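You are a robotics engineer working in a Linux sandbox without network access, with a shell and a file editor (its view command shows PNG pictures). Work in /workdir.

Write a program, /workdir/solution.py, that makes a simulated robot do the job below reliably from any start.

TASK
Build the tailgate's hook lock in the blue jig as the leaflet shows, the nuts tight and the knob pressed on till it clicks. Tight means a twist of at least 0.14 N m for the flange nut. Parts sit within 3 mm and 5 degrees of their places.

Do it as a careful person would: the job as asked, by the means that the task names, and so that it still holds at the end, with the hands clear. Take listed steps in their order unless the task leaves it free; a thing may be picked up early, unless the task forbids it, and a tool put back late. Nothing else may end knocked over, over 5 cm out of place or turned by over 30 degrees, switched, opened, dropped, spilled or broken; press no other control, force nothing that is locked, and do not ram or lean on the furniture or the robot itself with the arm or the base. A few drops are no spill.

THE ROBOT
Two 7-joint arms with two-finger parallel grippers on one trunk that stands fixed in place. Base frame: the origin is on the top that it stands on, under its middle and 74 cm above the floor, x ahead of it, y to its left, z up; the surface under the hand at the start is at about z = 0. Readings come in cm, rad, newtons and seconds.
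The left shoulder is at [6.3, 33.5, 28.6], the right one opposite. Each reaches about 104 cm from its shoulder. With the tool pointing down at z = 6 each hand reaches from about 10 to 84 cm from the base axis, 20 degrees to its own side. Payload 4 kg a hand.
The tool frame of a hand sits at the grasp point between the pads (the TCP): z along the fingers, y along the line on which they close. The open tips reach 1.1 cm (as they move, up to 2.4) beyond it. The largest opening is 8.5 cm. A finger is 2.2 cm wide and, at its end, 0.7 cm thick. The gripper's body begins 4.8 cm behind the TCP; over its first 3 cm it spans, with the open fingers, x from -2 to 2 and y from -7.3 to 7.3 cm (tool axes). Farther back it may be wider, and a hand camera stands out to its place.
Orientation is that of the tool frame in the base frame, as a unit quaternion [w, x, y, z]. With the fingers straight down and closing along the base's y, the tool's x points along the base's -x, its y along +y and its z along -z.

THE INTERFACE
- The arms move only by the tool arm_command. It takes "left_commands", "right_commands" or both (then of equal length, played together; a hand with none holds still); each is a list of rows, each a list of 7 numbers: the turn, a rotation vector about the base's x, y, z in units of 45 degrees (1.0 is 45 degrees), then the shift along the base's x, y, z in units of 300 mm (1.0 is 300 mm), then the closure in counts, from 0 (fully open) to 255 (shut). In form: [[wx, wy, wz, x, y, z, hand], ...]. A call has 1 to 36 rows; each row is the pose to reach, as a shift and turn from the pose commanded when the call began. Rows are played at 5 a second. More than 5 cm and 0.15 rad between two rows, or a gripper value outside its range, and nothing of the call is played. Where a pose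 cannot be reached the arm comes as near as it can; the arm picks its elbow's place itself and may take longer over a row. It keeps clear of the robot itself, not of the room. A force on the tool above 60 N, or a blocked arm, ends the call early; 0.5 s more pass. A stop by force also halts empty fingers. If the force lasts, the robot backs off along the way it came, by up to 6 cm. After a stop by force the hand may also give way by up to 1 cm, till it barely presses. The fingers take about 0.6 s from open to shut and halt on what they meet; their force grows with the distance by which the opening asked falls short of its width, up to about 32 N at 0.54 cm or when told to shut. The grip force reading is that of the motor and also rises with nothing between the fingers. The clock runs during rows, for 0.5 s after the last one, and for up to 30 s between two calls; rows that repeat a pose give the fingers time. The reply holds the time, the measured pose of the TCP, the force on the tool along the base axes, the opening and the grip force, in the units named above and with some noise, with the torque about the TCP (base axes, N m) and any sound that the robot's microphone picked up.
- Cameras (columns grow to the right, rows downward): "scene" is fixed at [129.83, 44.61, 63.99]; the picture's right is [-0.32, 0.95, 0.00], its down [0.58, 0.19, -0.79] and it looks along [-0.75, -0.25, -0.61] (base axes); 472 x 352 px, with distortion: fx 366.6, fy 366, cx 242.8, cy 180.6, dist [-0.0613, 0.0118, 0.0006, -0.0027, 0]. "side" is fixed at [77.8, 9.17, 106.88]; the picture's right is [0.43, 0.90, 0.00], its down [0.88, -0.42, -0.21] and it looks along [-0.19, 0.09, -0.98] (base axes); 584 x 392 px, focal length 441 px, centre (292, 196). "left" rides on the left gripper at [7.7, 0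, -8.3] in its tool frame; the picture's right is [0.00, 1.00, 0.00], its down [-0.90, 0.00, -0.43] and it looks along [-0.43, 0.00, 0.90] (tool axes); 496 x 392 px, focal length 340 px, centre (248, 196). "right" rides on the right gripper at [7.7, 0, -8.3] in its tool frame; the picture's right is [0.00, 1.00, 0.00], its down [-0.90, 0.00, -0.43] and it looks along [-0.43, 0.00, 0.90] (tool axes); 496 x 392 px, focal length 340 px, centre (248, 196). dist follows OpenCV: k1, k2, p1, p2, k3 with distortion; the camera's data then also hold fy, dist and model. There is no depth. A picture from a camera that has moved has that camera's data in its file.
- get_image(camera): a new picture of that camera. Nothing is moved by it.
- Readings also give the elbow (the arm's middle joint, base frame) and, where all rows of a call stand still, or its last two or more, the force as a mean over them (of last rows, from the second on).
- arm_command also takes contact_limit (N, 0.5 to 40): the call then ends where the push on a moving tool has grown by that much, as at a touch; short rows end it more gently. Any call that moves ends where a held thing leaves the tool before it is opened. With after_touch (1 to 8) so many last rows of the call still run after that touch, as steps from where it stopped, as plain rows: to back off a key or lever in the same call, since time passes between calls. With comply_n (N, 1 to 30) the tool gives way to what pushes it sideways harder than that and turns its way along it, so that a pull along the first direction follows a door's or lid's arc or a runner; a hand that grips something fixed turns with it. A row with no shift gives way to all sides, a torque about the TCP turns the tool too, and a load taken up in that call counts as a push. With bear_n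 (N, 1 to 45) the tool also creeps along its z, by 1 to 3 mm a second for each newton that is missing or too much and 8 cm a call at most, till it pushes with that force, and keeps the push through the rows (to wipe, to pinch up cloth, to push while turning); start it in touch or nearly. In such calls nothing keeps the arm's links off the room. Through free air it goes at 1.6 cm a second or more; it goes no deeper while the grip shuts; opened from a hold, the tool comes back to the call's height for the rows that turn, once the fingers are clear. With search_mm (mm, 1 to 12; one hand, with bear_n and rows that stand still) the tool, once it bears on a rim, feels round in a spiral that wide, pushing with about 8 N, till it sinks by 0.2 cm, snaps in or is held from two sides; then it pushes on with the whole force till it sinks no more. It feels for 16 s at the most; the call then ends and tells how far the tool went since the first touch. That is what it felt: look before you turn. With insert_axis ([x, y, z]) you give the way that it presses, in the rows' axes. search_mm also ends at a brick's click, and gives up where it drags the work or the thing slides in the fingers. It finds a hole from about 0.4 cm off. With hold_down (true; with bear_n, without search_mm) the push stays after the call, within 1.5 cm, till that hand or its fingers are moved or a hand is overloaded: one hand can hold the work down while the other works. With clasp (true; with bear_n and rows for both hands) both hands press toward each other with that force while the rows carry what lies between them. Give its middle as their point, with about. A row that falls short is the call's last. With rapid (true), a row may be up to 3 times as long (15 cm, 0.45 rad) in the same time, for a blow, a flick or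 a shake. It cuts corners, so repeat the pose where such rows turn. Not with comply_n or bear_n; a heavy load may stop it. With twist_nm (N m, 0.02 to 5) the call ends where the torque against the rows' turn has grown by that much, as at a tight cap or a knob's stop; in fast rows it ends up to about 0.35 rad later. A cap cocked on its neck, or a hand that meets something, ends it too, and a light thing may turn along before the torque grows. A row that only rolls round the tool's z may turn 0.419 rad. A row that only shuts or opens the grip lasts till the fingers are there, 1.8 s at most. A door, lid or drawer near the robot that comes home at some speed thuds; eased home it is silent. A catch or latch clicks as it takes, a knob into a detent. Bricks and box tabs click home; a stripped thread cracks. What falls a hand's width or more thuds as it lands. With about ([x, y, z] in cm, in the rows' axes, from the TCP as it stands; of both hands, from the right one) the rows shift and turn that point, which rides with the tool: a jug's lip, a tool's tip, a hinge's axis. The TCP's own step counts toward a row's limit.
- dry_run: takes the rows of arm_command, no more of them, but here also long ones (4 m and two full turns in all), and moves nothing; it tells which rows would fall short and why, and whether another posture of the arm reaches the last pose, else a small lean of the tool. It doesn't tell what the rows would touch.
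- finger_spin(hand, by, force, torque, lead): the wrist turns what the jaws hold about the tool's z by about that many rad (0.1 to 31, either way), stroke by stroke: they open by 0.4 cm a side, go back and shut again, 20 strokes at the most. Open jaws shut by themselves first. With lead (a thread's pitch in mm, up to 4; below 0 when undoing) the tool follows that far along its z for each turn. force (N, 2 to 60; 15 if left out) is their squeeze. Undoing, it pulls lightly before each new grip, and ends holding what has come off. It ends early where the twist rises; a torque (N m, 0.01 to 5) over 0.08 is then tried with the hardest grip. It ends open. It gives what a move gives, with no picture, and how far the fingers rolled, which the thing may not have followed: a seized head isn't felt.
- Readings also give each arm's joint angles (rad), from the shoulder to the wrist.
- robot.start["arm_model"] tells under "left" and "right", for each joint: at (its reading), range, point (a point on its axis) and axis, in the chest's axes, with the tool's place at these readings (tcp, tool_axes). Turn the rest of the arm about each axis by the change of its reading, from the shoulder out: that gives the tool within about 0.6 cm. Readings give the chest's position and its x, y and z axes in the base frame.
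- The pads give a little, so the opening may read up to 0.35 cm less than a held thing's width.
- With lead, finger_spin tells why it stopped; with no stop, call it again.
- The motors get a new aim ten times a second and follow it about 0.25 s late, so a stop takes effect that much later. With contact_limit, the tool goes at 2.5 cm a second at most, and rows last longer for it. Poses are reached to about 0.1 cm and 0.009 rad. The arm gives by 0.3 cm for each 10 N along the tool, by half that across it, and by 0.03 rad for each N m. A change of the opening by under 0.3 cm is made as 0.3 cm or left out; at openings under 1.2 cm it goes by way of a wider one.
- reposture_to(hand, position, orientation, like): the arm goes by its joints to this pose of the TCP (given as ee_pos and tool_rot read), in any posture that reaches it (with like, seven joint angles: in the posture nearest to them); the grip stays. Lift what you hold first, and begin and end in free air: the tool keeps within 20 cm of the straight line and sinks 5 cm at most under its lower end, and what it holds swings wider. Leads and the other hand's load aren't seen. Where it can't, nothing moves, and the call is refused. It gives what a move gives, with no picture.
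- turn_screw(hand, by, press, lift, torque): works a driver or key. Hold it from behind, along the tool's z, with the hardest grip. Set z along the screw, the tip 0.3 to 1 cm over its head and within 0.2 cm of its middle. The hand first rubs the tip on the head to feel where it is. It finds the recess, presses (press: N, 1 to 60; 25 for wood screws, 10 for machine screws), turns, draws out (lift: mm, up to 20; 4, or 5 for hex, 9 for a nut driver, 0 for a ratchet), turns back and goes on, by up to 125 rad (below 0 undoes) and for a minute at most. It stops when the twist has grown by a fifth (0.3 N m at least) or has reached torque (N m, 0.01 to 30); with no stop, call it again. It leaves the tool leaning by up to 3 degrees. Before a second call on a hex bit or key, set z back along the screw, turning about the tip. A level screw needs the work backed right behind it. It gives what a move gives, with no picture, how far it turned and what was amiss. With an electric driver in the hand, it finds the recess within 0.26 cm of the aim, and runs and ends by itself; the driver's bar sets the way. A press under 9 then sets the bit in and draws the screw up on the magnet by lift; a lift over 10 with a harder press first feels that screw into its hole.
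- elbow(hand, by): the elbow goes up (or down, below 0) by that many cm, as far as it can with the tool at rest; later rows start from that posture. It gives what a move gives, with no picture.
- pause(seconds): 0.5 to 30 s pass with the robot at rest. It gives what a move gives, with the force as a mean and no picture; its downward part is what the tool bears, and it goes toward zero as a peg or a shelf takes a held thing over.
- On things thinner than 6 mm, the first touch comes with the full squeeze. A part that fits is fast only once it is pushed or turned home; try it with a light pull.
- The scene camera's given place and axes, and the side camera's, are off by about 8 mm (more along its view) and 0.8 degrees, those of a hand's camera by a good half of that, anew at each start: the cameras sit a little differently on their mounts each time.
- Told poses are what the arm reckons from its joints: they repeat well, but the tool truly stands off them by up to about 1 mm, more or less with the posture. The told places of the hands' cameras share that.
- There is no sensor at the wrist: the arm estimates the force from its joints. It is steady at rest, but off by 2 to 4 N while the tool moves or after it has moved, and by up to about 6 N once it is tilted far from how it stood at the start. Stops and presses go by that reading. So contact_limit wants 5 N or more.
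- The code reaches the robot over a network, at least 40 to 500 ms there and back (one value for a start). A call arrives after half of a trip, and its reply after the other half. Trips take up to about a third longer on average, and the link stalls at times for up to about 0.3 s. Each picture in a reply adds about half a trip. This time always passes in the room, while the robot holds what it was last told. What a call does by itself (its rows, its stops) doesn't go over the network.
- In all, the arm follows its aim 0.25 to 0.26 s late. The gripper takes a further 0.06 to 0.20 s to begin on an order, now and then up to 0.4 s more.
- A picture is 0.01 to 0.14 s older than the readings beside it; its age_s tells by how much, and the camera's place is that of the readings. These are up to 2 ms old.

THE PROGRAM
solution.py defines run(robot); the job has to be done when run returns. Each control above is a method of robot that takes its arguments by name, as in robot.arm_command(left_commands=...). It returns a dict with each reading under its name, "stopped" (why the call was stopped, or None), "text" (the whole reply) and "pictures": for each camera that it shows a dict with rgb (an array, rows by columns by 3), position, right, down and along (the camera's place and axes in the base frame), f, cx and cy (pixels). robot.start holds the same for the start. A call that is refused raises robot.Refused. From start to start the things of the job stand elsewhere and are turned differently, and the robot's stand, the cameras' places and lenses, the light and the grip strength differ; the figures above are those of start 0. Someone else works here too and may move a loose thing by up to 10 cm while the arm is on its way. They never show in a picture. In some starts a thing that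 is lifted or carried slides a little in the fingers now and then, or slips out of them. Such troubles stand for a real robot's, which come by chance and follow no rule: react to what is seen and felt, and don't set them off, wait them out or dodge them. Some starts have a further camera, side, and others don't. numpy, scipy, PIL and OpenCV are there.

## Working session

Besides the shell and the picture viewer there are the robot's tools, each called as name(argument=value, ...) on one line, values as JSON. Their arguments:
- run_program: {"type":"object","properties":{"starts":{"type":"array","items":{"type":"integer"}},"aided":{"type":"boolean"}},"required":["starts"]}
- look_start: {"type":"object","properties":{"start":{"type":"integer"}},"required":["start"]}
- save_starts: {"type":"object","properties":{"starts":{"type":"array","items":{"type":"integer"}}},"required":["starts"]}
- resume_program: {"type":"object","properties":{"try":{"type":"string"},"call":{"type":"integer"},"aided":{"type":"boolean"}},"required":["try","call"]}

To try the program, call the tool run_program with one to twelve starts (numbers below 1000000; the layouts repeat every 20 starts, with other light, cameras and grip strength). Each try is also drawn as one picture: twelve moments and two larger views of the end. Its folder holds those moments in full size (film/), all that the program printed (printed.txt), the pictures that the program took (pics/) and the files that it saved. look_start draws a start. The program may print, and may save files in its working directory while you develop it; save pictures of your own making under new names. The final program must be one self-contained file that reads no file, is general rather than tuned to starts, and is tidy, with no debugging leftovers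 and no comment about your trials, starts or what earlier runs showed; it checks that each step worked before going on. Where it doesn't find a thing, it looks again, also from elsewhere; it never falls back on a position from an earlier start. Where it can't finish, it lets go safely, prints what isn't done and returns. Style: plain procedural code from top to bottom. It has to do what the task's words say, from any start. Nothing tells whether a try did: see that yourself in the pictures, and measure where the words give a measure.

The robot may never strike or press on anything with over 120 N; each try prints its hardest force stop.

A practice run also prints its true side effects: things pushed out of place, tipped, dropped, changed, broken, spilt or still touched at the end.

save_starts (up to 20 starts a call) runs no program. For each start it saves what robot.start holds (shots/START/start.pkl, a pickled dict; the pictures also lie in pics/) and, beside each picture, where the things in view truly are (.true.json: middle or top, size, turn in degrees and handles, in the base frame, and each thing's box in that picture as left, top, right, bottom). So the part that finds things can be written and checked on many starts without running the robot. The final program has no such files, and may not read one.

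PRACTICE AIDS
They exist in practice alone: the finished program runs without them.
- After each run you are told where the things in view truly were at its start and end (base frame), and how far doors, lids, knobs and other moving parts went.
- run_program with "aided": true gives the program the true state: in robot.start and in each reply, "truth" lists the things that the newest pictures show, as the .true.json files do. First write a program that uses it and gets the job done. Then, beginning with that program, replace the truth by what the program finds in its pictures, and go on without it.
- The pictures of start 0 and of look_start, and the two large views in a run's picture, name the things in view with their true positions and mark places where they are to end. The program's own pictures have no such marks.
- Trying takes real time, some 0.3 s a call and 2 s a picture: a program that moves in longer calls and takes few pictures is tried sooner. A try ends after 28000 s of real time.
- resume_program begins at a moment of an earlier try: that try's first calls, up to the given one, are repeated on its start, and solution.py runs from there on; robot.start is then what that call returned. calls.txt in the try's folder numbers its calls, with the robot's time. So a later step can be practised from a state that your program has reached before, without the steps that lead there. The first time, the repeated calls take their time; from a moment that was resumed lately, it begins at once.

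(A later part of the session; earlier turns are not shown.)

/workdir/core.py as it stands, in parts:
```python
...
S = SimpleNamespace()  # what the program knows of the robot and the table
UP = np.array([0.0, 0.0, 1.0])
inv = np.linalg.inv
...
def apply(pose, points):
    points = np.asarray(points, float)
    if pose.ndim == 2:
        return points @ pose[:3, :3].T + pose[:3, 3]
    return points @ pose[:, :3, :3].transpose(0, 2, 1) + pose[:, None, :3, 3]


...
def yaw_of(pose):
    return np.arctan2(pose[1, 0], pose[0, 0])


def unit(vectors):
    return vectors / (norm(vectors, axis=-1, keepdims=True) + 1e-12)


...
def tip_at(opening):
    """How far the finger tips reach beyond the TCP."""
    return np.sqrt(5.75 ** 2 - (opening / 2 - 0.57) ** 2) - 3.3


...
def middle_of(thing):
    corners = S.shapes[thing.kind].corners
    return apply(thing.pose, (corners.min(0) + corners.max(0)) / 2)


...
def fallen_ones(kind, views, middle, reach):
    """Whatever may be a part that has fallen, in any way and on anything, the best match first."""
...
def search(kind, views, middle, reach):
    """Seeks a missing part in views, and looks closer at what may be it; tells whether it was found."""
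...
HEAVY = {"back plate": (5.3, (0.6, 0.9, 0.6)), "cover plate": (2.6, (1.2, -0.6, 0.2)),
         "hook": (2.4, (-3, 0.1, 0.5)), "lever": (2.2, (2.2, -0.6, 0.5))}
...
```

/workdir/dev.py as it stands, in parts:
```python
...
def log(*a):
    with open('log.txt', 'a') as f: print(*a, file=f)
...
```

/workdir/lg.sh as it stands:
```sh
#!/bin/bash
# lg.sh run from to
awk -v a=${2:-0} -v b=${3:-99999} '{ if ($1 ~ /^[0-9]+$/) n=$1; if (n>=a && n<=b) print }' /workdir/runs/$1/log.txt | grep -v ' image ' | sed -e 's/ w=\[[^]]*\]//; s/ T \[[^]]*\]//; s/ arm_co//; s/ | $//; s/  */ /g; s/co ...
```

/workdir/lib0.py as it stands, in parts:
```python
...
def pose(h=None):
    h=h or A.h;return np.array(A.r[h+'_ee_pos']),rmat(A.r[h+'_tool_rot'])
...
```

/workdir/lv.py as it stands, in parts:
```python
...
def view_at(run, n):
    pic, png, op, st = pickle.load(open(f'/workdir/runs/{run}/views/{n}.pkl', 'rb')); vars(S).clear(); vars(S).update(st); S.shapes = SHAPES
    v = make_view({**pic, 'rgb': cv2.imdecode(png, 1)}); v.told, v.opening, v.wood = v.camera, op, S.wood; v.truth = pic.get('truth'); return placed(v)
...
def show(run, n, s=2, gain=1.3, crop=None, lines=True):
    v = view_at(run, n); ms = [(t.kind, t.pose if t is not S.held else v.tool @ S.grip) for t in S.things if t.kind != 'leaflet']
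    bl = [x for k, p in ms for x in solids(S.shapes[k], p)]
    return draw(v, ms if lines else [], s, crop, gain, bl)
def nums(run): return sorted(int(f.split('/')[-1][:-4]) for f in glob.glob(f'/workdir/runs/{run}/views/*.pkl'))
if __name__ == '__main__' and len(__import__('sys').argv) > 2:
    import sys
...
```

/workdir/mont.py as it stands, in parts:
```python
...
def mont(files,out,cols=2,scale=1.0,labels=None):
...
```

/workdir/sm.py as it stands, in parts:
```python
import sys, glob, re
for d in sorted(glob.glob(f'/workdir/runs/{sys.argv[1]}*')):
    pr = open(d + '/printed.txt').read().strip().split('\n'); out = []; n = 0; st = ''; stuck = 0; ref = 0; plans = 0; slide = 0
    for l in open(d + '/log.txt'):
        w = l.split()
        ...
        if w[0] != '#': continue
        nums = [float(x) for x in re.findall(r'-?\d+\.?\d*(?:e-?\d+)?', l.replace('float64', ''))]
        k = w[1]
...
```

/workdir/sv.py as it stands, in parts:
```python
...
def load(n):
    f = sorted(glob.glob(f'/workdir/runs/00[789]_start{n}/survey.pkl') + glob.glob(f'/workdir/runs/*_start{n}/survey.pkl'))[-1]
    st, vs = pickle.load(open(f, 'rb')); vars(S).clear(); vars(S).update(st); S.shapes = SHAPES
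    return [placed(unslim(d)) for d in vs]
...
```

View /workdir/v/a.png

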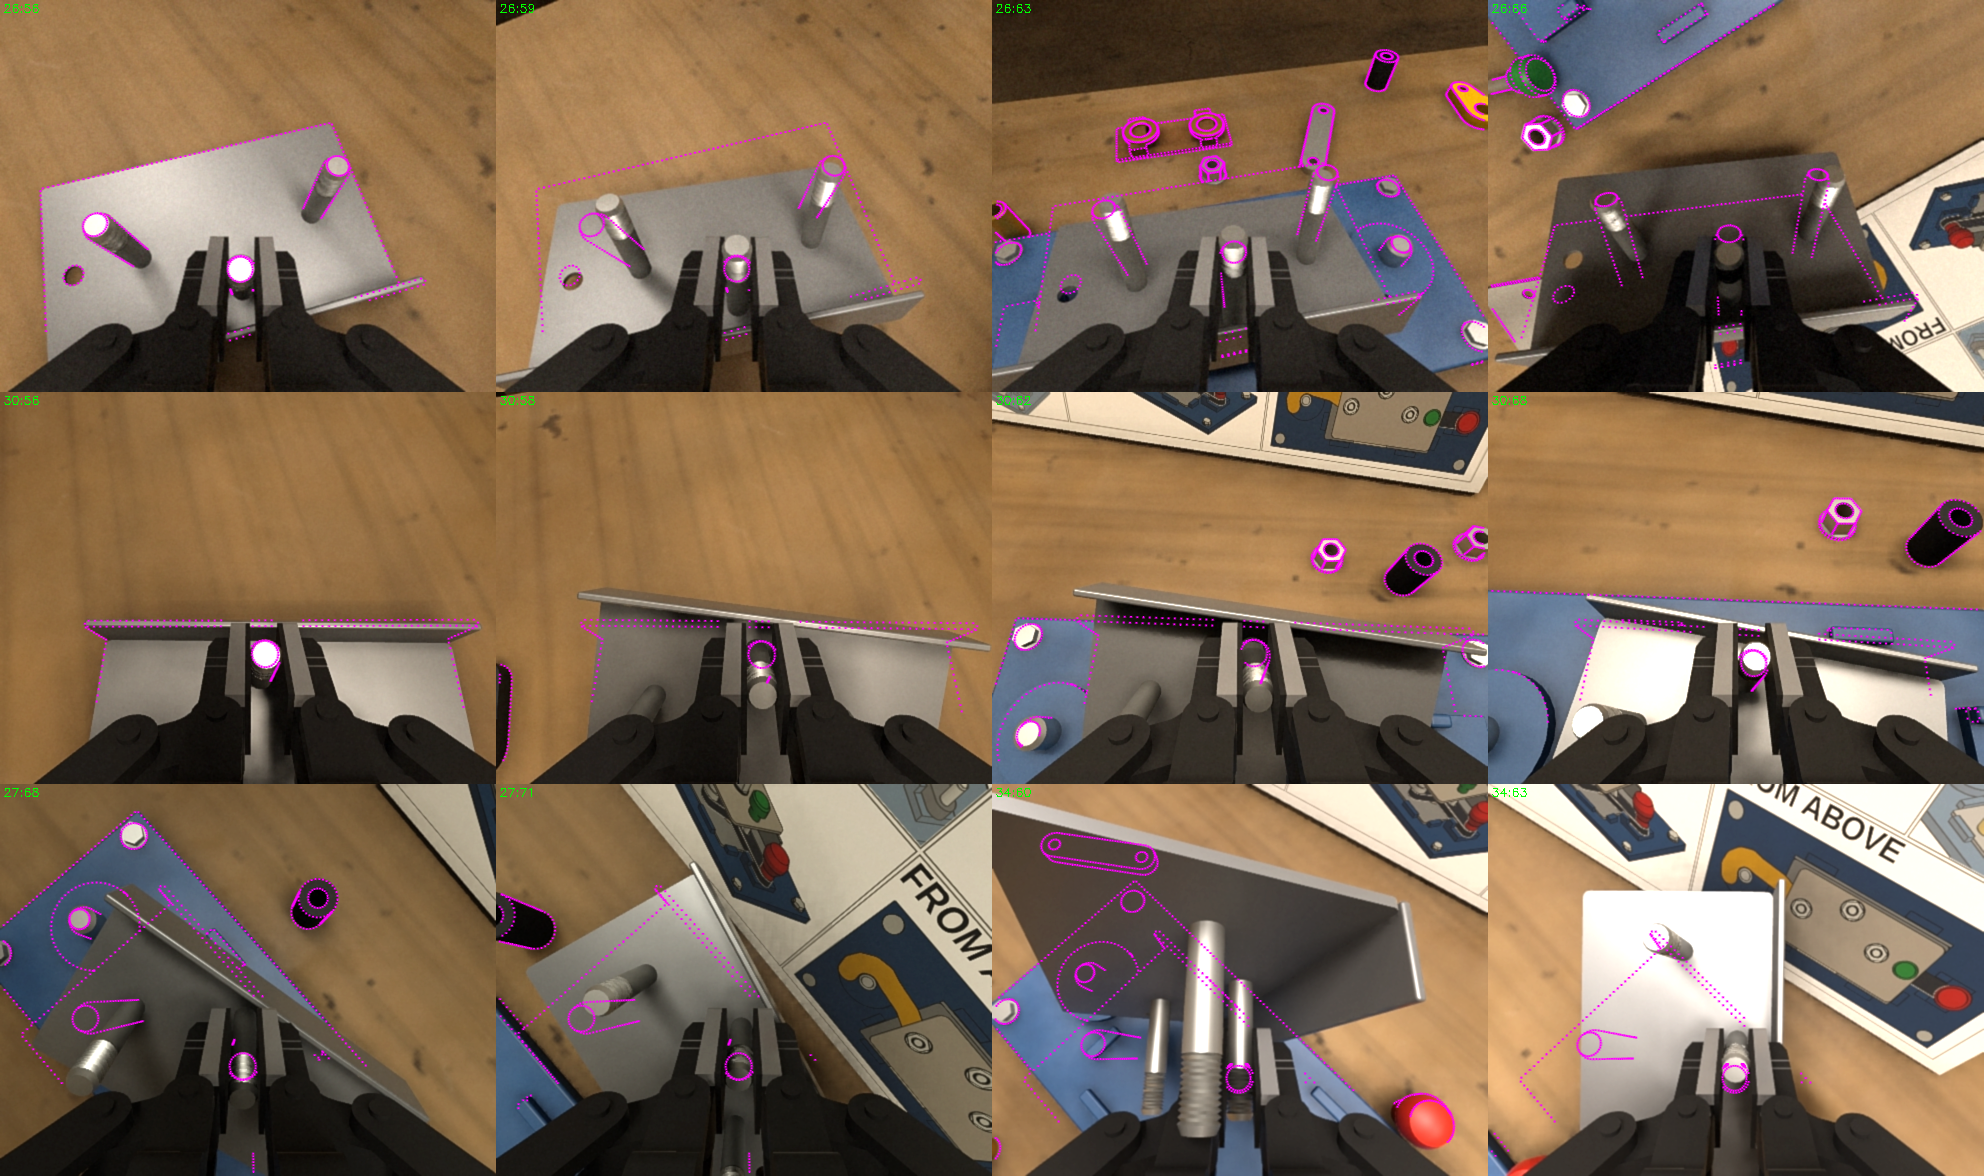

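```bash
cd /workdir && cat > t5.py <<'E'
exec(open('lv.py').read().split("if __name__")[0])
import re, sys, os
for kind in sys.argv[2:]:
  print(kind)
  for d in sorted(glob.glob(f'runs/{sys.argv[1]}*')):
    run = d[5:]; n = 0; cur = None; rows = []
    for l in open(d + '/log.txt'):
        w = l.split()
        if w and w[0].isdigit():
            n = int(w[0]); m = re.search(r' op \S+ (\S+)', l)
            if m: F = float(m.group(1))
        if l.startswith('   # plan'): cur = [] if l.startswith('   # plan ' + kind) else None; rows += [cur] if cur is not None else []
        if l.startswith('   # grip ' + kind) and cur is not None:
            x = [float(v) for v in re.findall(r'-?\d+\.?\d*', l)]; cur.append((n, F, x))
    for r in rows:
        if not r: continue
        st = pickle.load(open(f'{d}/views/{r[0][0]}.pkl', 'rb'))[3]; hold = inv(st['grip']); 
        pad = apply(hold, (0, 0, tip_at(st['width']) - .7)); off = np.subtract(HEAVY[kind][1], pad)
        perp = np.cross(off, hold[:3, 1])[2]
        print(run[-2:], f"F{r[0][1]:.0f} lean{np.degrees(np.arcsin(hold[2, 0])):4.0f} pad{pad.round(1)} perp{perp:5.1f} along{off @ hold[:3, 1]:5.1f} |", ' '.join(f"{x[0]:.1f}:{x[3]:.1f},{x[5]:.2f}" for _, _, x in r[1:5]))
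E
python t5.py 02[34] "back plate"
```

```text
back plate
20 F38 lean  40 pad[-0.2  2.6  4. ] perp  0.8 along -1.7 | 0.9:-0.0,0.01 0.8:-0.0,0.03 0.9:-0.0,0.00 0.9:0.0,0.01
21 F30 lean   0 pad[-0.   2.6  3.5] perp -0.2 along  1.8 | 0.8:-0.3,-0.01 0.7:-0.1,0.00 0.7:-0.2,-0.01 0.8:0.0,-0.00
24 F31 lean  48 pad[-0.1  2.6  3.9] perp  1.2 along -1.5 | 0.9:0.0,0.01 0.9:-0.0,0.01 0.9:0.0,-0.00 0.9:0.1,0.00
28 F44 lean  40 pad[0.2 2.8 3.3] perp  1.1 along  1.6 | 0.9:-0.0,0.01 1.0:0.0,0.00 0.9:0.0,0.00 0.9:0.0,-0.00
29 F40 lean  48 pad[-0.2  2.8  3.7] perp  1.9 along -0.8 | 0.9:-0.0,0.00 0.8:0.0,0.00 0.9:-0.0,0.00 0.9:-0.0,0.02
32 F29 lean   0 pad[0.  2.6 3.5] perp -0.1 along  1.8 | 0.8:-0.1,0.00 0.8:-0.0,0.00 0.8:0.0,0.00 0.8:0.1,-0.00
22 F40 lean  48 pad[-0.3  2.9  3.7] perp  2.0 along -0.8 | 1.0:-0.0,0.01 1.0:-0.0,0.01 0.9:-0.0,0.00 0.9:-0.0,0.00
23 F28 lean -24 pad[0.3 2.7 3.6] perp -0.2 along -1.8 | 0.9:-0.0,-0.00 0.9:-0.0,0.00 0.9:-0.0,-0.00 0.9:0.1,0.01
25 F42 lean  40 pad[-0.2  2.9  3.3] perp  2.0 along -0.8 | 1.0:-0.0,0.01 0.9:0.0,0.00 0.9:0.0,0.00 0.9:-0.0,0.03
26 F26 lean  48 pad[-0.1  2.3  3.7] perp -1.1 along -1.0 | 0.5:-0.8,-0.26 0.8:-0.4,-0.23 0.4:1.2,-0.34
27 F28 lean  48 pad[-0.2  2.8  3.7] perp  1.9 along -0.8 | 0.9:-0.5,0.35 0.3:-0.2,0.07 0.3:-0.6,0.01
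27 F29 lean  -0 pad[0.  2.6 3.5] perp -0.1 along  1.8 | 0.9:-0.0,-0.00 0.9:-0.0,0.00 0.9:0.0,-0.00 0.9:-0.0,-0.00
30 F32 lean  48 pad[0.  2.9 3.8] perp  2.0 along  0.6 | 0.4:0.0,-0.01 0.5:-0.0,-0.00 0.5:-0.6,0.01 0.4:-0.6,-0.00
31 F28 lean  32 pad[0.2 2.3 2.8] perp -1.4 along  0.3 | 0.9:-0.5,-0.23 0.9:-0.1,-0.03
31 F28 lean   8 pad[0.1 2.6 3.3] perp -0.0 along  1.8 | 1.0:-0.0,0.00 0.9:-0.0,0.01 0.9:0.0,-0.00 0.9:0.1,-0.04
33 F30 lean  -0 pad[0.  2.6 3.7] perp -0.1 along  1.8 | 0.8:-0.1,0.01 0.8:0.2,-0.01 0.9:0.0,-0.00 0.9:-0.0,-0.01
34 F32 lean  48 pad[-0.3  2.9  3.7] perp  2.0 along -0.8 | 0.7:-0.4,0.18 0.3:-0.9,-0.01 0.2:0.1,-0.06
34 F32 lean   0 pad[0.  2.6 3.5] perp  0.1 along -1.8 | 0.6:-1.2,-0.02 0.9:-0.4,0.02 0.9:-0.1,0.00 0.9:0.0,0.02
35 F33 lean  16 pad[0.2 2.7 3.3] perp  0.5 along  1.8 | 0.8:0.1,-0.01 0.8:-0.2,0.04 0.9:0.0,-0.00 0.9:0.0,-0.01
36 F43 lean   0 pad[0.  2.6 3.5] perp -0.1 along  1.8 | 0.9:-0.0,0.00 0.9:-0.0,0.00 0.9:0.0,-0.00 0.9:0.0,-0.00
37 F43 lean   8 pad[0.1 2.6 3.3] perp -0.1 along  1.8 | 1.0:-0.0,-0.00 1.0:-0.0,0.00 1.0:0.0,-0.00 0.9:0.0,-0.00
```

```bash
cd /workdir && python t5.py 02[34] hook lever | sed 's/pad\[/[/; s/lean//; s/perp/p/; s/along/a/; s/  */ /g' | awk '{ bad=0; for(i=1;i<=NF;i++) if ($i ~ /:/) { split($i,a,/[:,]/); if (a[1]<0.7 || a[2]>0.15 || a[2]<-0.15 || a[3]>0.035 || a[3]<-0.035) bad=1 } if (bad || NF<3 || $0 ~ /\[ ?(8|7\.)/) print; else ok++ } END {print ok, "fine"}'; ./lg.sh 024_start33 255 300 150 | grep -v "review\|# lock" | head -50
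```

```text
hook
33 F30 -0 [-4. 1.5 0.9] p 1.2 a -1.2 | 0.9:-0.0,0.00 0.8:-0.0,-0.00 0.9:0.0,-0.00 0.9:1.0,-0.26
33 F30 -0 [-4. 1.4 0.8] p 1.2 a -1.2 | 0.9:-0.0,0.00 0.9:-0.0,-0.00 0.9:0.0,-0.00 0.9:1.1,-0.25
34 F33 -0 [-3.9 1.4 0.8] p 1.1 a -1.2 | 0.9:-0.0,0.00 0.9:-0.4,-0.00 0.9:0.0,-0.00 0.9:-0.0,0.01
36 F43 8 [-4. 1.4 1. ] p -1.2 a 1.2 | 1.0:-0.0,-0.00 0.9:-0.0,-0.00 1.0:-0.0,-0.00 0.9:0.9,0.26
37 F43 -16 [-4.2 1.5 1.1] p -1.4 a 1.2 | 1.0:-0.0,-0.00 1.0:-0.0,-0.00 1.0:-0.0,-0.00 1.0:0.2,0.04
lever
21 F30 -24 [ 8. -0.3 2.2] p 0.3 a -5.8 | 0.9:-0.0,0.00 1.0:-0.0,0.00
24 F31 16 [ 8. -0. 2.1] p 0.6 a -5.8 | 0.9:-0.0,0.00 1.0:-0.0,-0.00
22 F40 56 [8. 0. 2.4] p 0.6 a -5.8 | 1.0:-0.1,0.00 1.0:-0.0,0.00
25 F43 32 [ 8. -0.4 2.3] p -0.2 a 5.8 | 0.9:-0.0,0.00 0.9:-0.0,-0.00
31 F27 24 [ 8. -0.3 2.2] p -0.3 a 5.8 | 1.0:-0.1,0.00 1.0:-0.0,0.00
35 F33 32 [8. 0.4 2.3] p 1.1 a -5.8 | 0.9:-0.0,-0.00 0.9:-0.0,0.00
36 F43 -32 [8.1 0.4 2.3] p -2.5 a 5.4 | 1.0:-0.0,0.00 1.0:-0.0,-0.00
35 fine
256 t=458.9 3r d=[ 6.903 -1.19 -0.032] g=172 -> [31.08, -7.52, 11.44] F [-0.1, 0.8, 0.2] op 2.77 0.0 
 # plan hook 2.977 True [27.574 -6.997 2.64 ] 0.15
258 t=460.8 3r d=[-3.473 0.517 -7.228] g=172 -> [27.54, -7.06, 4.26] F [0.6, -1.1, 0.7] op 2.77 0.0 
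 # still 0.86
260 t=462.8 5r d=[ 0.01 0.019 -1.619] g=172 {'cl': 9} -> [27.51, -7.04, 2.65] F [1.1, -0.1, 1.1] op 2.77 0.0 
261 t=464.1 2r d=[0. 0. 0.] g=254 -> [27.51, -7.04, 2.67] F [0.8, 0.1, 0.9] op 1.96 29.5 
 # grip hook 0.917 [ 0.007 0.005 -0.053 0. -0.008 0.001] 1.96
263 t=466.9 9r d=[-0.031 -0.021 4.019] g=254 {'cl': 11.4} -> [27.53, -7.05, 6.66] F [-0.2, -0.7, -2.7] op 1.96 29.7 
 # grip hook 0.94 [ 0.003 0.001 -0.01 0.002 0.001 -0.001] 1.96
265 t=482.5 repost -> [41.77, -14.27, 13.93] F [-0.1, 0.2, -2.9] op 1.96 29.7 
 # grip hook 0.844 [ 0.009 -0. -0.004 -0.002 -0.004 0.001] 1.96
267 t=484.0 2r d=[ 0.07 -0.036 -3.955] g=254 -> [41.8, -14.33, 9.96] F [0.7, -1.1, -1.8] op 1.96 29.6 
 # grip hook 0.856 [-0.002 -0. 0.011 -0.002 -0.001 0. ] 1.96
269 t=485.5 1r d=[ 0.05 -0.008 -0.004] g=254 -> [41.86, -14.32, 10.03] F [0.5, -0.5, -1.9] op 1.96 29.4 
270 t=491.1 36r d=[ 0.005 -0. -4.791] g=254 {'cl': 6} -> [41.89, -14.31, 7.01] F [1.6, -1.8, -0.6] op 1.96 30.0 stopped in row 25: TOUCH
 # stuck 2.639
271 t=496.8 2r d=[0. 0. 0.] g=254 {'bear_n': 9, 'search_mm': 2, 'insert_axis': [0, 0, -1]} -> [41.6, -14.23, 6.18] F [0.8, -0.7, -1.2] op 1.96 29.7 st
272 t=498.4 13r d=[-0.007 -0.025 -1.863] g=254 {'cl': 6} -> [41.59, -14.22, 6.18] F [0.8, -1.0, -1.8] op 1.96 30.1 stopped in row 5: TOUCH
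 # stuck 1.823
273 t=515.6 2r d=[0. 0. 0.] g=254 {'bear_n': 9, 'search_mm': 2, 'insert_axis': [0, 0, -1]} -> [41.44, -14.12, 5.94] F [-5.1, -4.2, 7.1] op 1.93 29.6 |
 # grip hook 0.88 [ 0.167 -0.144 1.044 -0.013 -0.255 -0.038] 1.93
 # seat [-0.211 0.08 2.729 -0.075 -0.269 -0.014] [-5.1 -4.2 7.1]
275 t=519.5 14r d=[ 0.42 -0.2 4.09] g=254 {'cl': 11.4} -> [42.09, -14.08, 9.79] F [1.3, -0.8, -3.6] op 1.93 29.9 
276 t=520.8 3r d=[ 0.119 -0.339 4.197] g=254 -> [42.15, -14.35, 13.93] F [0.6, -2.2, -3.0] op 1.93 30.0 
 # grip hook 0.967 [ 0.029 0.066 -0.05 -0.005 0.004 0.018] 1.93
278 t=522.3 2r d=[-0.055 0.041 -3.951] g=254 -> [42.08, -14.3, 9.94] F [2.1, -1.8, -2.2] op 1.93 29.5 
 # grip hook 0.95 [-0. 0.005 -0.01 -0.004 -0.002 0.002] 1.93
280 t=523.7 1r d=[ 0.025 -0.026 0.042] g=254 -> [42.21, -14.41, 10.04] F [1.7, -1.2, -2.9] op 1.93 30.3 
281 t=528.6 36r d=[-0.02 0.013 -5.071] g=254 {'cl': 6} -> [42.16, -14.37, 7.39] F [1.1, 0.1, -1.1] op 1.93 29.8 stopped in row 21: TOUCH
 # stuck 2.96
282 t=535.2 2r d=[0. 0. 0.] g=254 {'bear_n': 9, 'search_mm': 3, 'insert_axis': [0, 0, -1]} -> [41.95, -14.21, 6.02] F [1.4, -1.4, -2.3] op 1.93 29.9 s
283 t=536.9 11r d=[ 0.033 -0.099 -1.632] g=254 {'cl': 6} -> [41.97, -14.29, 6.03] F [2.8, -1.1, -2.5] op 1.93 29.4 stopped in row 5: TOUCH
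 # stuck 1.607
284 t=553.8 2r d=[0. 0. 0.] g=254 {'bear_n': 9, 'search_mm': 3, 'insert_axis': [0, 0, -1]} -> [41.88, -14.23, 5.95] F [1.3, -0.5, -3.1] op 1.93 30.1 s
 # grip hook 0.879 [ 0.141 0.021 0.718 -0.001 -0.19 0.006] 1.93
 # seat [-0.097 0.016 2.32 -0.039 -0.209 -0.021] [ 1.3 -0.5 -3.1]
286 t=557.7 14r d=[ 0.33 -0.18 4.09] g=254 {'cl': 11.4} -> [42.18, -14.49, 10.0] F [-0.1, -0.7, -1.9] op 1.93 29.5 
287 t=558.8 2r d=[0.249 0.02 4.013] g=254 -> [42.48, -14.45, 14.0] F [1.5, -1.1, -3.2] op 1.93 29.4 
 # grip hook 0.907 [-0.003 0.005 0.009 0.001 -0.005 0.001] 1.93
289 t=560.2 2r d=[-0.037 0.024 -3.988] g=254 -> [42.46, -14.43, 9.98] F [1.1, -0.3, -2.4] op 1.93 29.8 
 # grip hook 0.909 [ 0.004 -0.01 0.01 -0.008 -0.002 -0.001] 1.93
291 t=561.6 1r d=[ 0.007 -0.012 0.017] g=254 -> [42.43, -14.39, 10.12] F [0.6, -0.5, -2.3] op 1.93 29.9 
292 t=566.5 36r d=[ 0.003 -0.01 -4.801] g=254 {'cl': 6} -> [42.48, -14.42, 7.44] F [0.8, -1.2, -0.7] op 1.93 29.7 stopped in row 21: TOUCH
 # stuck 2.996
293 t=573.0 2r d=[0. 0. 0.] g=254 {'bear_n': 9, 'search_mm': 4, 'insert_axis': [0, 0, -1]} -> [42.15, -14.41, 6.29] F [0.6, -0.8, -2.5] op 1.93 30.0 s
294 t=574.8 14r d=[ 0.043 -0.055 -1.901] g=254 {'cl': 6} -> [42.18, -14.43, 6.31] F [0.2, -2.0, -3.2] op 1.93 30.1 stopped in row 5: TOUCH
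 # stuck 1.883
295 t=592.0 2r d=[0. 0. 0.] g=254 {'bear_n': 9, 'search_mm': 4, 'insert_axis': [0, 0, -1]} -> [42.09, -14.27, 6.16] F [-0.3, -1.2, 7.4] op 1.93 29.6 |
 # grip hook 0.817 [ 0.217 -0.018 0.965 0.018 -0.259 -0.005] 1.93
 # seat [-0.151 -0.056 2.748 -0.058 -0.263 -0.027] [-0.3 -1.2 7.4]
```

```bash
cd /workdir && cat > t6.py <<'E'
exec(open('lv.py').read().split("if __name__")[0])
import re, sys, collections
R = collections.defaultdict(list)
for d in sorted(glob.glob(f'runs/{sys.argv[1]}*')):
    n = 0; stuck = []; first = True
    for l in open(d + '/log.txt'):
        w = l.split()
        if w and w[0].isdigit(): n = int(w[0])
        if l.startswith('CHECK'): kind = ' '.join(w[4:]); stuck = []; first = True
        if l.startswith('   # stuck'): stuck.append(float(w[2]))
        if l.startswith('   # seat') and first:
            first = False; x = np.array([float(v) for v in re.findall(r'-?\d+\.?\d*', l)])
            st = pickle.load(open(f'{d}/views/{n}.pkl', 'rb'))[3]; J = st['jig'].pose[:3, :3]; T = st['aim'][:3, :3]
            cam = unit(T[:, 0] * (1, 1, 0)); side = np.cross(UP, cam)
            R[kind].append((d[-2:], stuck[0] if stuck else 0, *(x[:3] @ J)[:2], x[:3] @ cam, x[:3] @ side, x[2]))
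for k, r in R.items():
    a = np.array([x[1:] for x in r]); s = a[:, 0] > .3
    print(f'{k:12s} n={len(a)} stuck {s.sum()} | free: jig', a[~s, 1:3].mean(0).round(2), 'cam', a[~s, 3:5].mean(0).round(2), '| stuck: jig', a[s, 1:3].mean(0).round(2) if s.any() else '', a[s, 1:3].std(0).round(2) if s.any() else '', 'cam', a[s, 3:5].mean(0).round(2) if s.any() else '', a[s, 3:5].std(0).round(2) if s.any() else '', 'h', np.sort(a[s, 0]).round(1)[::max(1, s.sum() // 5)])
E
python t6.py 02[34]
```

```text
back plate   n=17 stuck 10 | free: jig [-0.02  0.  ] cam [-0.02  0.01] | stuck: jig [-0.07 -0.09] [0.04 0.05] cam [-0.    0.05] [0.08 0.09] h [0.3 0.3 0.4 0.5 0.6]
buffer       n=17 stuck 6 | free: jig [-0.01  0.01] cam [ 0.01 -0.01] | stuck: jig [ 0.04 -0.04] [0.09 0.14] cam [0.06 0.04] [0.13 0.09] h [3.4 3.5 3.5 4.  5.  5.8]
bush         n=32 stuck 16 | free: jig [-0.01  0.02] cam [0.02 0.  ] | stuck: jig [0.06 0.01] [0.07 0.06] cam [ 0.04 -0.03] [0.07 0.07] h [3.2 3.4 3.4 3.4 3.5 3.6]
washer       n=32 stuck 8 | free: jig [-0.01  0.  ] cam [0.01 0.01] | stuck: jig [ 0.02 -0.03] [0.13 0.15] cam [ 0.   -0.09] [0.14 0.12] h [2.9 2.9 3.  3.  3.  3.  3.1 3.1]
lever        n=16 stuck 9 | free: jig [0.   0.04] cam [ 0.02 -0.04] | stuck: jig [ 0.06 -0.02] [0.09 0.07] cam [0.06 0.02] [0.09 0.07] h [2.9 2.9 2.9 3.  3.  3.  3.1 3.3 3.4]
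hook         n=16 stuck 5 | free: jig [-0.02  0.01] cam [ 0.01 -0.  ] | stuck: jig [-0.11 -0.01] [0.09 0.06] cam [-0.  0.] [0.15 0.05] h [2.6 2.6 2.6 2.9 3. ]
link bar     n=16 stuck 0 | free: jig [ 0.01 -0.  ] cam [0.01 0.01] | stuck: jig   cam   h []
link pin     n=32 stuck 0 | free: jig [-0.01 -0.  ] cam [0.02 0.01] | stuck: jig   cam   h []
collar       n=32 stuck 18 | free: jig [ 0. -0.] cam [-0.   -0.01] | stuck: jig [0.07 0.03] [0.11 0.11] cam [ 0.06 -0.04] [0.1  0.12] h [1.7 1.9 1.9 2.  2.  2. ]
cover plate  n=16 stuck 1 | free: jig [-0.01  0.01] cam [-0.    0.01] | stuck: jig [ 0.04 -0.08] [0. 0.] cam [ 0.04 -0.08] [0. 0.] h [1.9]
nut          n=48 stuck 2 | free: jig [-0.    0.02] cam [ 0.02 -0.  ] | stuck: jig [-0.05  0.15] [0.01 0.04] cam [ 0.16 -0.03] [0.04 0.01] h [0.9 0.9]
safety pin   n=16 stuck 2 | free: jig [0.03 0.01] cam [0.04 0.01] | stuck: jig [ 0.09 -0.03] [0.03 0.01] cam [-0.07 -0.06] [0.01 0.03] h [4. 4.]
knob         n=16 stuck 10 | free: jig [0.03 0.02] cam [0.03 0.01] | stuck: jig [ 0.09 -0.  ] [0.09 0.1 ] cam [ 0.08 -0.04] [0.11 0.07] h [1.2 1.3 1.4 1.4 1.4]
```

```bash
cd /workdir && cat > e.py <<'E'
exec(open('lv.py').read().split("if __name__")[0])
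run = '024_start26'; N = nums(run); print([n for n in N if n > 70][:12])
mont([show(run, n, 1) for n in [n for n in N if n > 76][:6]], '/workdir/v/a.png', 3, 1, [str(n) for n in N if n > 76][:6])
V = [view_at(run, n) for n in N if 76 < n < 84]
t0 = time.time(); F = fallen_ones('back plate', V, np.array([41, 0, 0]), (24, 24))
for t in F[:6]: print(round(t.match, 2), middle_of(t), t.pose[:3, 2], yaw_of(t.pose))
print(time.time() - t0, S.leaflet.pose)
E
python e.py
```

```text
[74, 76, 79, 81, 83, 85, 87, 89, 91, 93, 95, 97]
0.8 [ 41.026 -11.447   2.657] [0. 0. 1.] -3.0466254661687198
0.65 [ 40.726 -10.109   7.829] [ 0. -0.  1.] -3.0466331904608936
0.59 [ 41.106 -10.717   4.901] [-0.  0.  1.] -3.029106341689764
0.53 [ 40.801 -10.688   5.819] [-0.039  0.229  0.973] -3.0424443101943535
0.34 [41.732  1.962  3.329] [-0. -0.  1.] -0.36515781280909915
2.314239263534546 [[-0.994  0.11   0.    55.383]
 [-0.11  -0.994  0.    -5.3  ]
 [ 0.     0.     1.     0.01 ]
 [ 0.     0.     0.     1.   ]]
```

View /workdir/v/a.png

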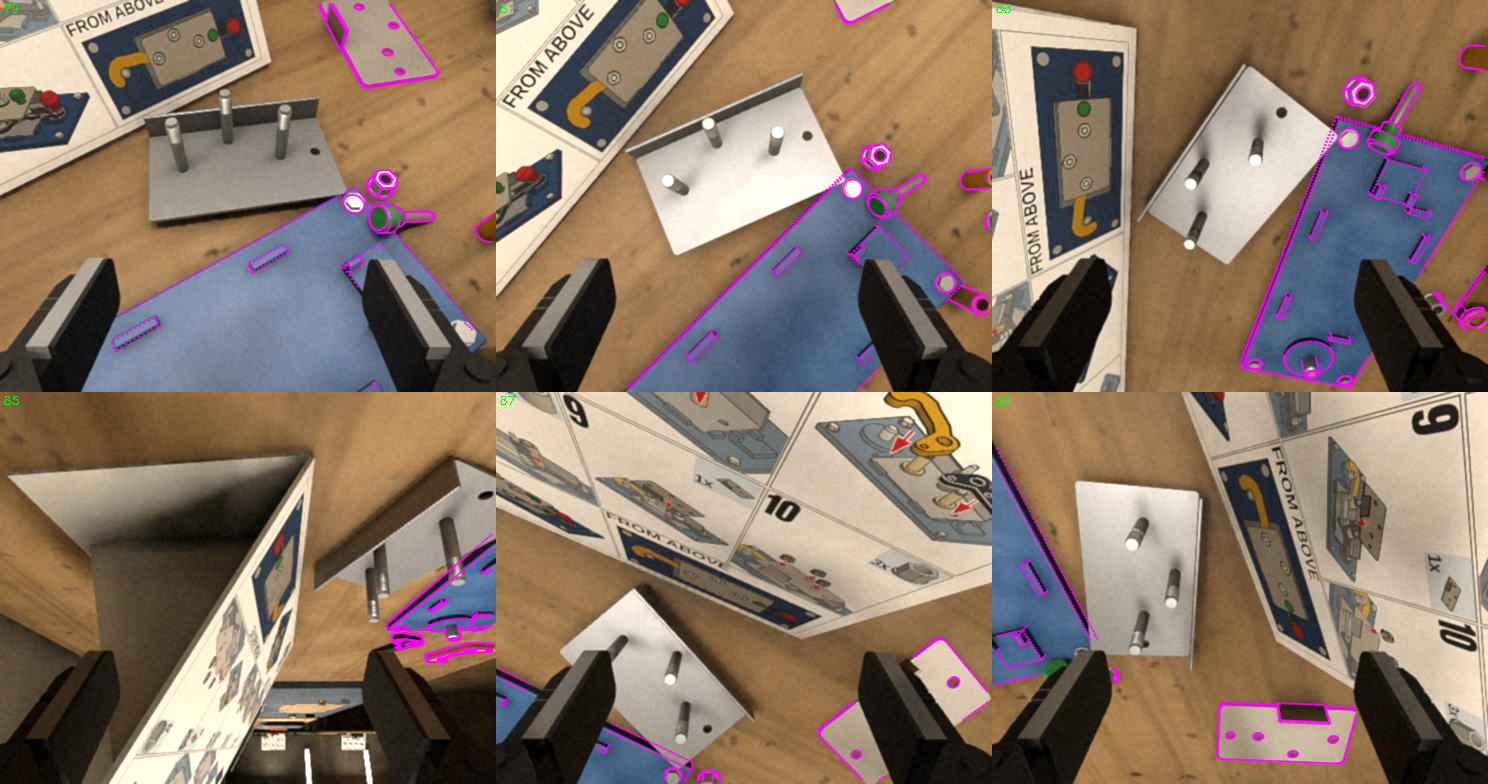

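```bash
cd /workdir && ls && wc -l src/* && cat src/a_base.py src/b_parts.py
```

```text
D.pkl
build.py
cal.pkl
cal0.py
cal2.pkl
core.py
dev.py
e.py
ed.py
geo.py
jig.pkl
lg.sh
lib0.py
lv.py
mont.py
nt.sh
o1.txt
o2.txt
pics
resume.txt
runs
shapes_dev.py
shots
sm.py
sm.sh
solution.py
src
src_021
src_022
start0
sv.py
t.py
t2.py
t3.py
t4.py
t5.py
t6.py
tints.pkl
tune.py
v
vis0.py
x_exp.py
x_run.py
x_survey.py
  171 src/a_base.py
   69 src/b_parts.py
  126 src/c_see.py
  237 src/d_arm.py
  259 src/e_look.py
  280 src/f_find.py
  197 src/g_grasp.py
  220 src/h_handle.py
  205 src/i_build.py
   78 src/r_run.py
 1842 total
"""Builds the tailgate's hook lock in the blue jig, step by step as the leaflet shows.

The arm on the jig's side does the work, guided by its hand camera. Lengths are in cm, angles in
rad, and a pose is a 4 x 4 matrix.
"""
from types import SimpleNamespace

import cv2
import numpy as np
from scipy import fft, ndimage
from scipy.spatial import ConvexHull
from scipy.spatial.transform import Rotation

S = SimpleNamespace()  # what the program knows of the robot and the table
UP = np.array([0.0, 0.0, 1.0])
inv = np.linalg.inv
norm = np.linalg.norm


class Slipped(Exception):
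    """The held part has left the fingers."""


# ---------------------------------------------------------------- Geometry

def rot(vector):
    return Rotation.from_rotvec(vector).as_matrix()


def turn_of(matrix):
    return Rotation.from_matrix(matrix).as_rotvec()


def about(axis, angle):
    """Rotation about x, y or z (0, 1 or 2); an array of angles gives an array of rotations."""
    cross, angle = np.cross(np.eye(3), np.eye(3)[axis]), np.asarray(angle, float)[..., None, None]
    return np.eye(3) + np.sin(angle) * cross + (1 - np.cos(angle)) * (cross @ cross)


def frame(place=(0, 0, 0), turn=np.eye(3)):
    pose = np.zeros(np.broadcast_shapes(np.shape(place)[:-1], np.shape(turn)[:-2]) + (4, 4))
    pose[..., :3, :3], pose[..., :3, 3], pose[..., 3, 3] = turn, place, 1
    return pose


def flat(x, y, z, yaw=0.0):
    return frame((x, y, z), about(2, yaw))


def raised(pose, height):
    return frame((0, 0, height)) @ pose


def apply(pose, points):
    points = np.asarray(points, float)
    if pose.ndim == 2:
        return points @ pose[:3, :3].T + pose[:3, 3]
    return points @ pose[:, :3, :3].transpose(0, 2, 1) + pose[:, None, :3, 3]


def nudged(pose, step):
    """The pose shifted by step[:3] and turned about its own origin by step[3:]."""
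    return frame(pose[:3, 3] + step[:3], rot(step[3:]) @ pose[:3, :3])


def change(old, new):
    """The step that nudges the old pose into the new one."""
    return np.r_[new[:3, 3] - old[:3, 3], turn_of(new[:3, :3] @ old[:3, :3].T)]


def yaw_of(pose):
    return np.arctan2(pose[1, 0], pose[0, 0])


def unit(vectors):
    return vectors / (norm(vectors, axis=-1, keepdims=True) + 1e-12)


def wrap(angle):
    return (angle + np.pi) % (2 * np.pi) - np.pi


# ---------------------------------------------------------------- Shapes made of convex pieces

def ring(x, y, radius, z, count=32):
    angle = np.arange(count) * 2 * np.pi / count
    return np.c_[x + radius * np.cos(angle), y + radius * np.sin(angle), np.full(count, z)]


def lathe(profile, x=0.0, y=0.0, count=32):
    """A turned piece, from (radius, z) pairs."""
    return np.vstack([ring(x, y, radius, z, count) for radius, z in profile])


def slab(discs, low, high):
    """A flat piece stretched round (x, y, radius) discs."""
    return np.vstack([ring(x, y, radius, z) for x, y, radius in discs for z in (low, high)])


def box(x0, x1, y0, y1, z0, z1):
    return np.array([[x, y, z] for x in (x0, x1) for y in (y0, y1) for z in (z0, z1)], float)


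def planes_of(piece):
    """The planes that bound a convex piece; a box also gets some across its edges, to tell distances better."""
    planes = np.unique(ConvexHull(piece).equations.round(5), axis=0)
    if len(planes) > 6:
        return planes
    normals = unit(np.array([way for way in np.ndindex(3, 3, 3) if way.count(1) < 2]) - 1.0)
    return np.vstack([planes, np.c_[normals, -(piece @ normals.T).max(0)]])


def depth_in(planes, points):
    """How deep the points lie in a convex piece; below zero outside."""
    return -(points @ planes[:, :3].T + planes[:, 3]).max(1)


def hull_edges(piece, spacing):
    """Rows of (point, direction, one face's normal, the other's) along a piece's edges."""
    hull, rows = ConvexHull(piece), []
    for face, (corners, others) in enumerate(zip(hull.simplices, hull.neighbors)):
        for k, other in enumerate(others):
            first, second = hull.equations[[face, other], :3]
            if other < face or first @ second > 0.9999:
                continue
            a, b = piece[corners[k - 1]], piece[corners[k - 2]]
            count = max(1, round(norm(b - a) / spacing))
            for share in (np.arange(count) + 0.5) / count:
                rows.append([a + share * (b - a), unit(b - a), first, second])
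    return np.array(rows)


def hull_skin(piece, spacing):
    """Rows of (point, normal) spread over a piece's faces."""
    hull, random = ConvexHull(piece), np.random.default_rng(0)
    corners = piece[hull.simplices]
    area = norm(np.cross(corners[:, 1] - corners[:, 0], corners[:, 2] - corners[:, 0]), axis=1)
    face = random.choice(len(area), int(hull.area / spacing ** 2) + 1, p=area / area.sum())
    points = np.einsum("nk,nkd->nd", random.dirichlet([1, 1, 1], len(face)), corners[face])
    return np.stack([points, hull.equations[face, :3]], 1)


def shape(pieces, holes=(), spacing=0.2):
    """Edges and skin of a body made of convex pieces; holes are (x, y, radius, z of the rim)."""
    planes = [planes_of(piece) for piece in pieces]
    edges, skin = [], []
    for k, piece in enumerate(pieces):
        rim, face = hull_edges(piece, spacing), hull_skin(piece, 1.5 * spacing)
        for other in planes[:k] + planes[k + 1:]:
            for side, across in ((2, 3), (3, 2)):
                outside = rim[:, 0] + 0.03 * rim[:, side] - 0.005 * rim[:, across]
                rim = rim[(depth_in(other, outside) < 0) | (abs(rim[:, side, 2]) > 0.95)]
            face = face[depth_in(other, face[:, 0] + 0.03 * face[:, 1]) < 0]
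        edges.append(rim)
        skin.append(face)
    skin = np.vstack(skin)
    for x, y, radius, z in holes:
        out = ring(0, 0, 1, 0, max(16, int(2 * np.pi * radius / spacing)))
        edges.append(np.stack([out * radius + (x, y, z), np.cross(UP, out), 0 * out + (UP if z else -UP), -out], 1))
        skin = skin[norm(skin[:, 0, :2] - (x, y), axis=1) > radius]
    return SimpleNamespace(pieces=pieces, planes=planes, holes=holes, edges=np.vstack(edges), skin=skin,
                           corners=np.vstack(pieces))


def inside(body, pose, points):
    """Which points lie in a placed body's material."""
    local = apply(inv(pose), points)
    solid = np.max([depth_in(planes, local) for planes in body.planes], 0) > 0
    for x, y, radius, _ in body.holes:
        solid &= norm(local[:, :2] - (x, y), axis=1) > radius
    return solid


# ---------------------------------------------------------------- The parts and their places

STUDS = [(-4.2, 0.0), (4.2, 0.0), (0.0, 2.6)]  # for the hook, the lever and the buffer
TAILS = [(-3.4, -3.2), (3.4, -3.2)]
PIN_HOLE = (7.3, 0.0)
NEST = flat(0, 0.15, 1.0)  # the back plate in the jig


def tube(outer, inner, height):
    return shape([lathe([(outer, 0), (outer, height)])], [(0, 0, inner, height), (0, 0, inner, 0)], 0.15)


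def jig_shape():
    blocks = [box(x - 1.46, x + 1.46, y - 0.29, y + 0.29, 0.9, 1.5) for x in (-4.55, 5.5) for y in (-5.09, 5.09)]
    stops = [box(-7.73, -7.16, -3.39, -1.15, 0.9, 1.5), box(8.77, 9.34, -4.09, -2.15, 0.9, 1.5)]
    striker = [lathe([(2.7, 0.9), (2.7, 1.68)], -10.8, 0.15), lathe([(0.8, 1.4), (0.8, 3.1), (0.56, 3.6)], -10.8, 0.15)]
    fork = [box(9.65, 13, -1.62, 1.92, 0.9, 1.68), box(9.73, 10.83, 1.35, 1.85, 1.4, 2.31),
            box(9.73, 10.83, -1.55, -1.05, 1.4, 2.31)]
    bolts = [lathe([(0.83, 0.9), (0.83, 1.23)], x, y) for x in (-13.73, 13.73) for y in (-5.56, 5.56)]
    return shape([box(-15, 15, -6.8, 6.8, 0, 1)] + blocks + stops + striker + fork + bolts, spacing=0.3)


def hook_shape():
    spine = [(0, 0), (-2.87, 1.25), (-6.7, 1.87), (-7.57, 1.64), (-8.27, 0.94), (-8.5, 0), (-8.27, -0.94)]
    arm = [slab([(*a, 0.98), (*b, 0.98)], 0, 1) for a, b in zip(spine, spine[1:])]
    return shape([slab([(0, 0, 1.71), (0.8, -3.2, 1.11)], 0, 1)] + arm, [(0, 0, 0.84, 1), (0.8, -3.2, 0.43, 1)])


def lever_shape():
    pieces = [slab([(0, 0, 1.71), (-0.8, -3.2, 1.11)], 0, 1), slab([(0, 0, 1), (8, 0, 1)], 0, 1),
              lathe([(0.5, 0.9), (0.5, 2.4), (0.38, 2.8)], 8, 0)]
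    return shape(pieces, [(0, 0, 0.84, 1), (-0.8, -3.2, 0.43, 1), (3.1, 0, 0.45, 1)])


def back_shape():
    studs = [lathe([(0.49, 0.1), (0.49, 5.15), (0.39, 5.48)], x, y) for x, y in STUDS]
    return shape([box(-7, 8.61, -4.8, 4.49, 0, 0.25), box(-6.96, 8.56, 4.26, 4.5, 0, 2.56)] + studs,
                 [(*PIN_HOLE, 0.45, 0.25)], 0.25)


def cover_shape():
    sheet = slab([(x, y, 0.65) for x in (-5.38, 7.98) for y in (-3.87, 3.27)], 0, 0.25)
    return shape([sheet, box(-2.5, 2.5, -4.78, -4.54, 0, 2.35)],
                 [(x, y, 0.53, 0.25) for x, y in STUDS] + [(*PIN_HOLE, 0.45, 0.25)], 0.25)


def make_shapes():
    return {
        "jig": jig_shape(),
        "leaflet": shape([np.array([[x, y + d, z] for x in (-21, 21) for y, z in ((0, 0.3), (14.5, 28.3)) for d in (0, 0.2)])], spacing=0.8),
        "pin block": shape([box(-8.1, 8.1, -1.8, 1.8, 0, 4.2)], spacing=0.4),
        "washer stand": shape([box(-5, 5, -2, 2, 0, 0.3)] + [box(x - 0.7, x + 0.7, -2, 2, 0.1, 1.2) for x in (-3, 3)], spacing=0.3),
        "back plate": back_shape(),
        "buffer": tube(1.09, 0.55, 3.3),
        "bush": tube(0.79, 0.53, 3.3),
        "washer": tube(1.48, 0.86, 0.4),
        "lever": lever_shape(),
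        "hook": hook_shape(),
        "link bar": shape([slab([(-3.4, 0, 1.01), (3.4, 0, 1.01)], 0, 0.8)], [(x, 0, 0.43, 0.8) for x in (-3.4, 3.4)]),
        "link pin": shape([lathe([(0.79, 1.7), (0.79, 2.55), (0.7, 2.7)]), lathe([(0.28, 0), (0.39, 0.3), (0.39, 1.75)])], spacing=0.15),
        "collar": tube(1.25, 0.85, 1.8),
        "cover plate": cover_shape(),
        "nut": shape([lathe([(1.08, 0), (1.08, 0.2)]), lathe([(0.98, 0.1), (0.98, 1.4)], count=6)], [(0, 0, 0.5, 1.4), (0, 0, 0.5, 0)], 0.15),
        "safety pin": shape([lathe([(0.24, 0), (0.38, 0.45), (0.38, 3.85)]), lathe([(0.7, 3.8), (0.7, 4.85)]),
                             lathe([(1.1, 4.8), (1.1, 5.6), (0.88, 5.8)])], spacing=0.15),
        "knob": shape([lathe([(0.87, 0), (0.87, 0.9)]), lathe([(0.87, 0.86), (1.39, 1.88), (1.5, 2.6), (1.2, 3.3)])], spacing=0.15),
    }
```

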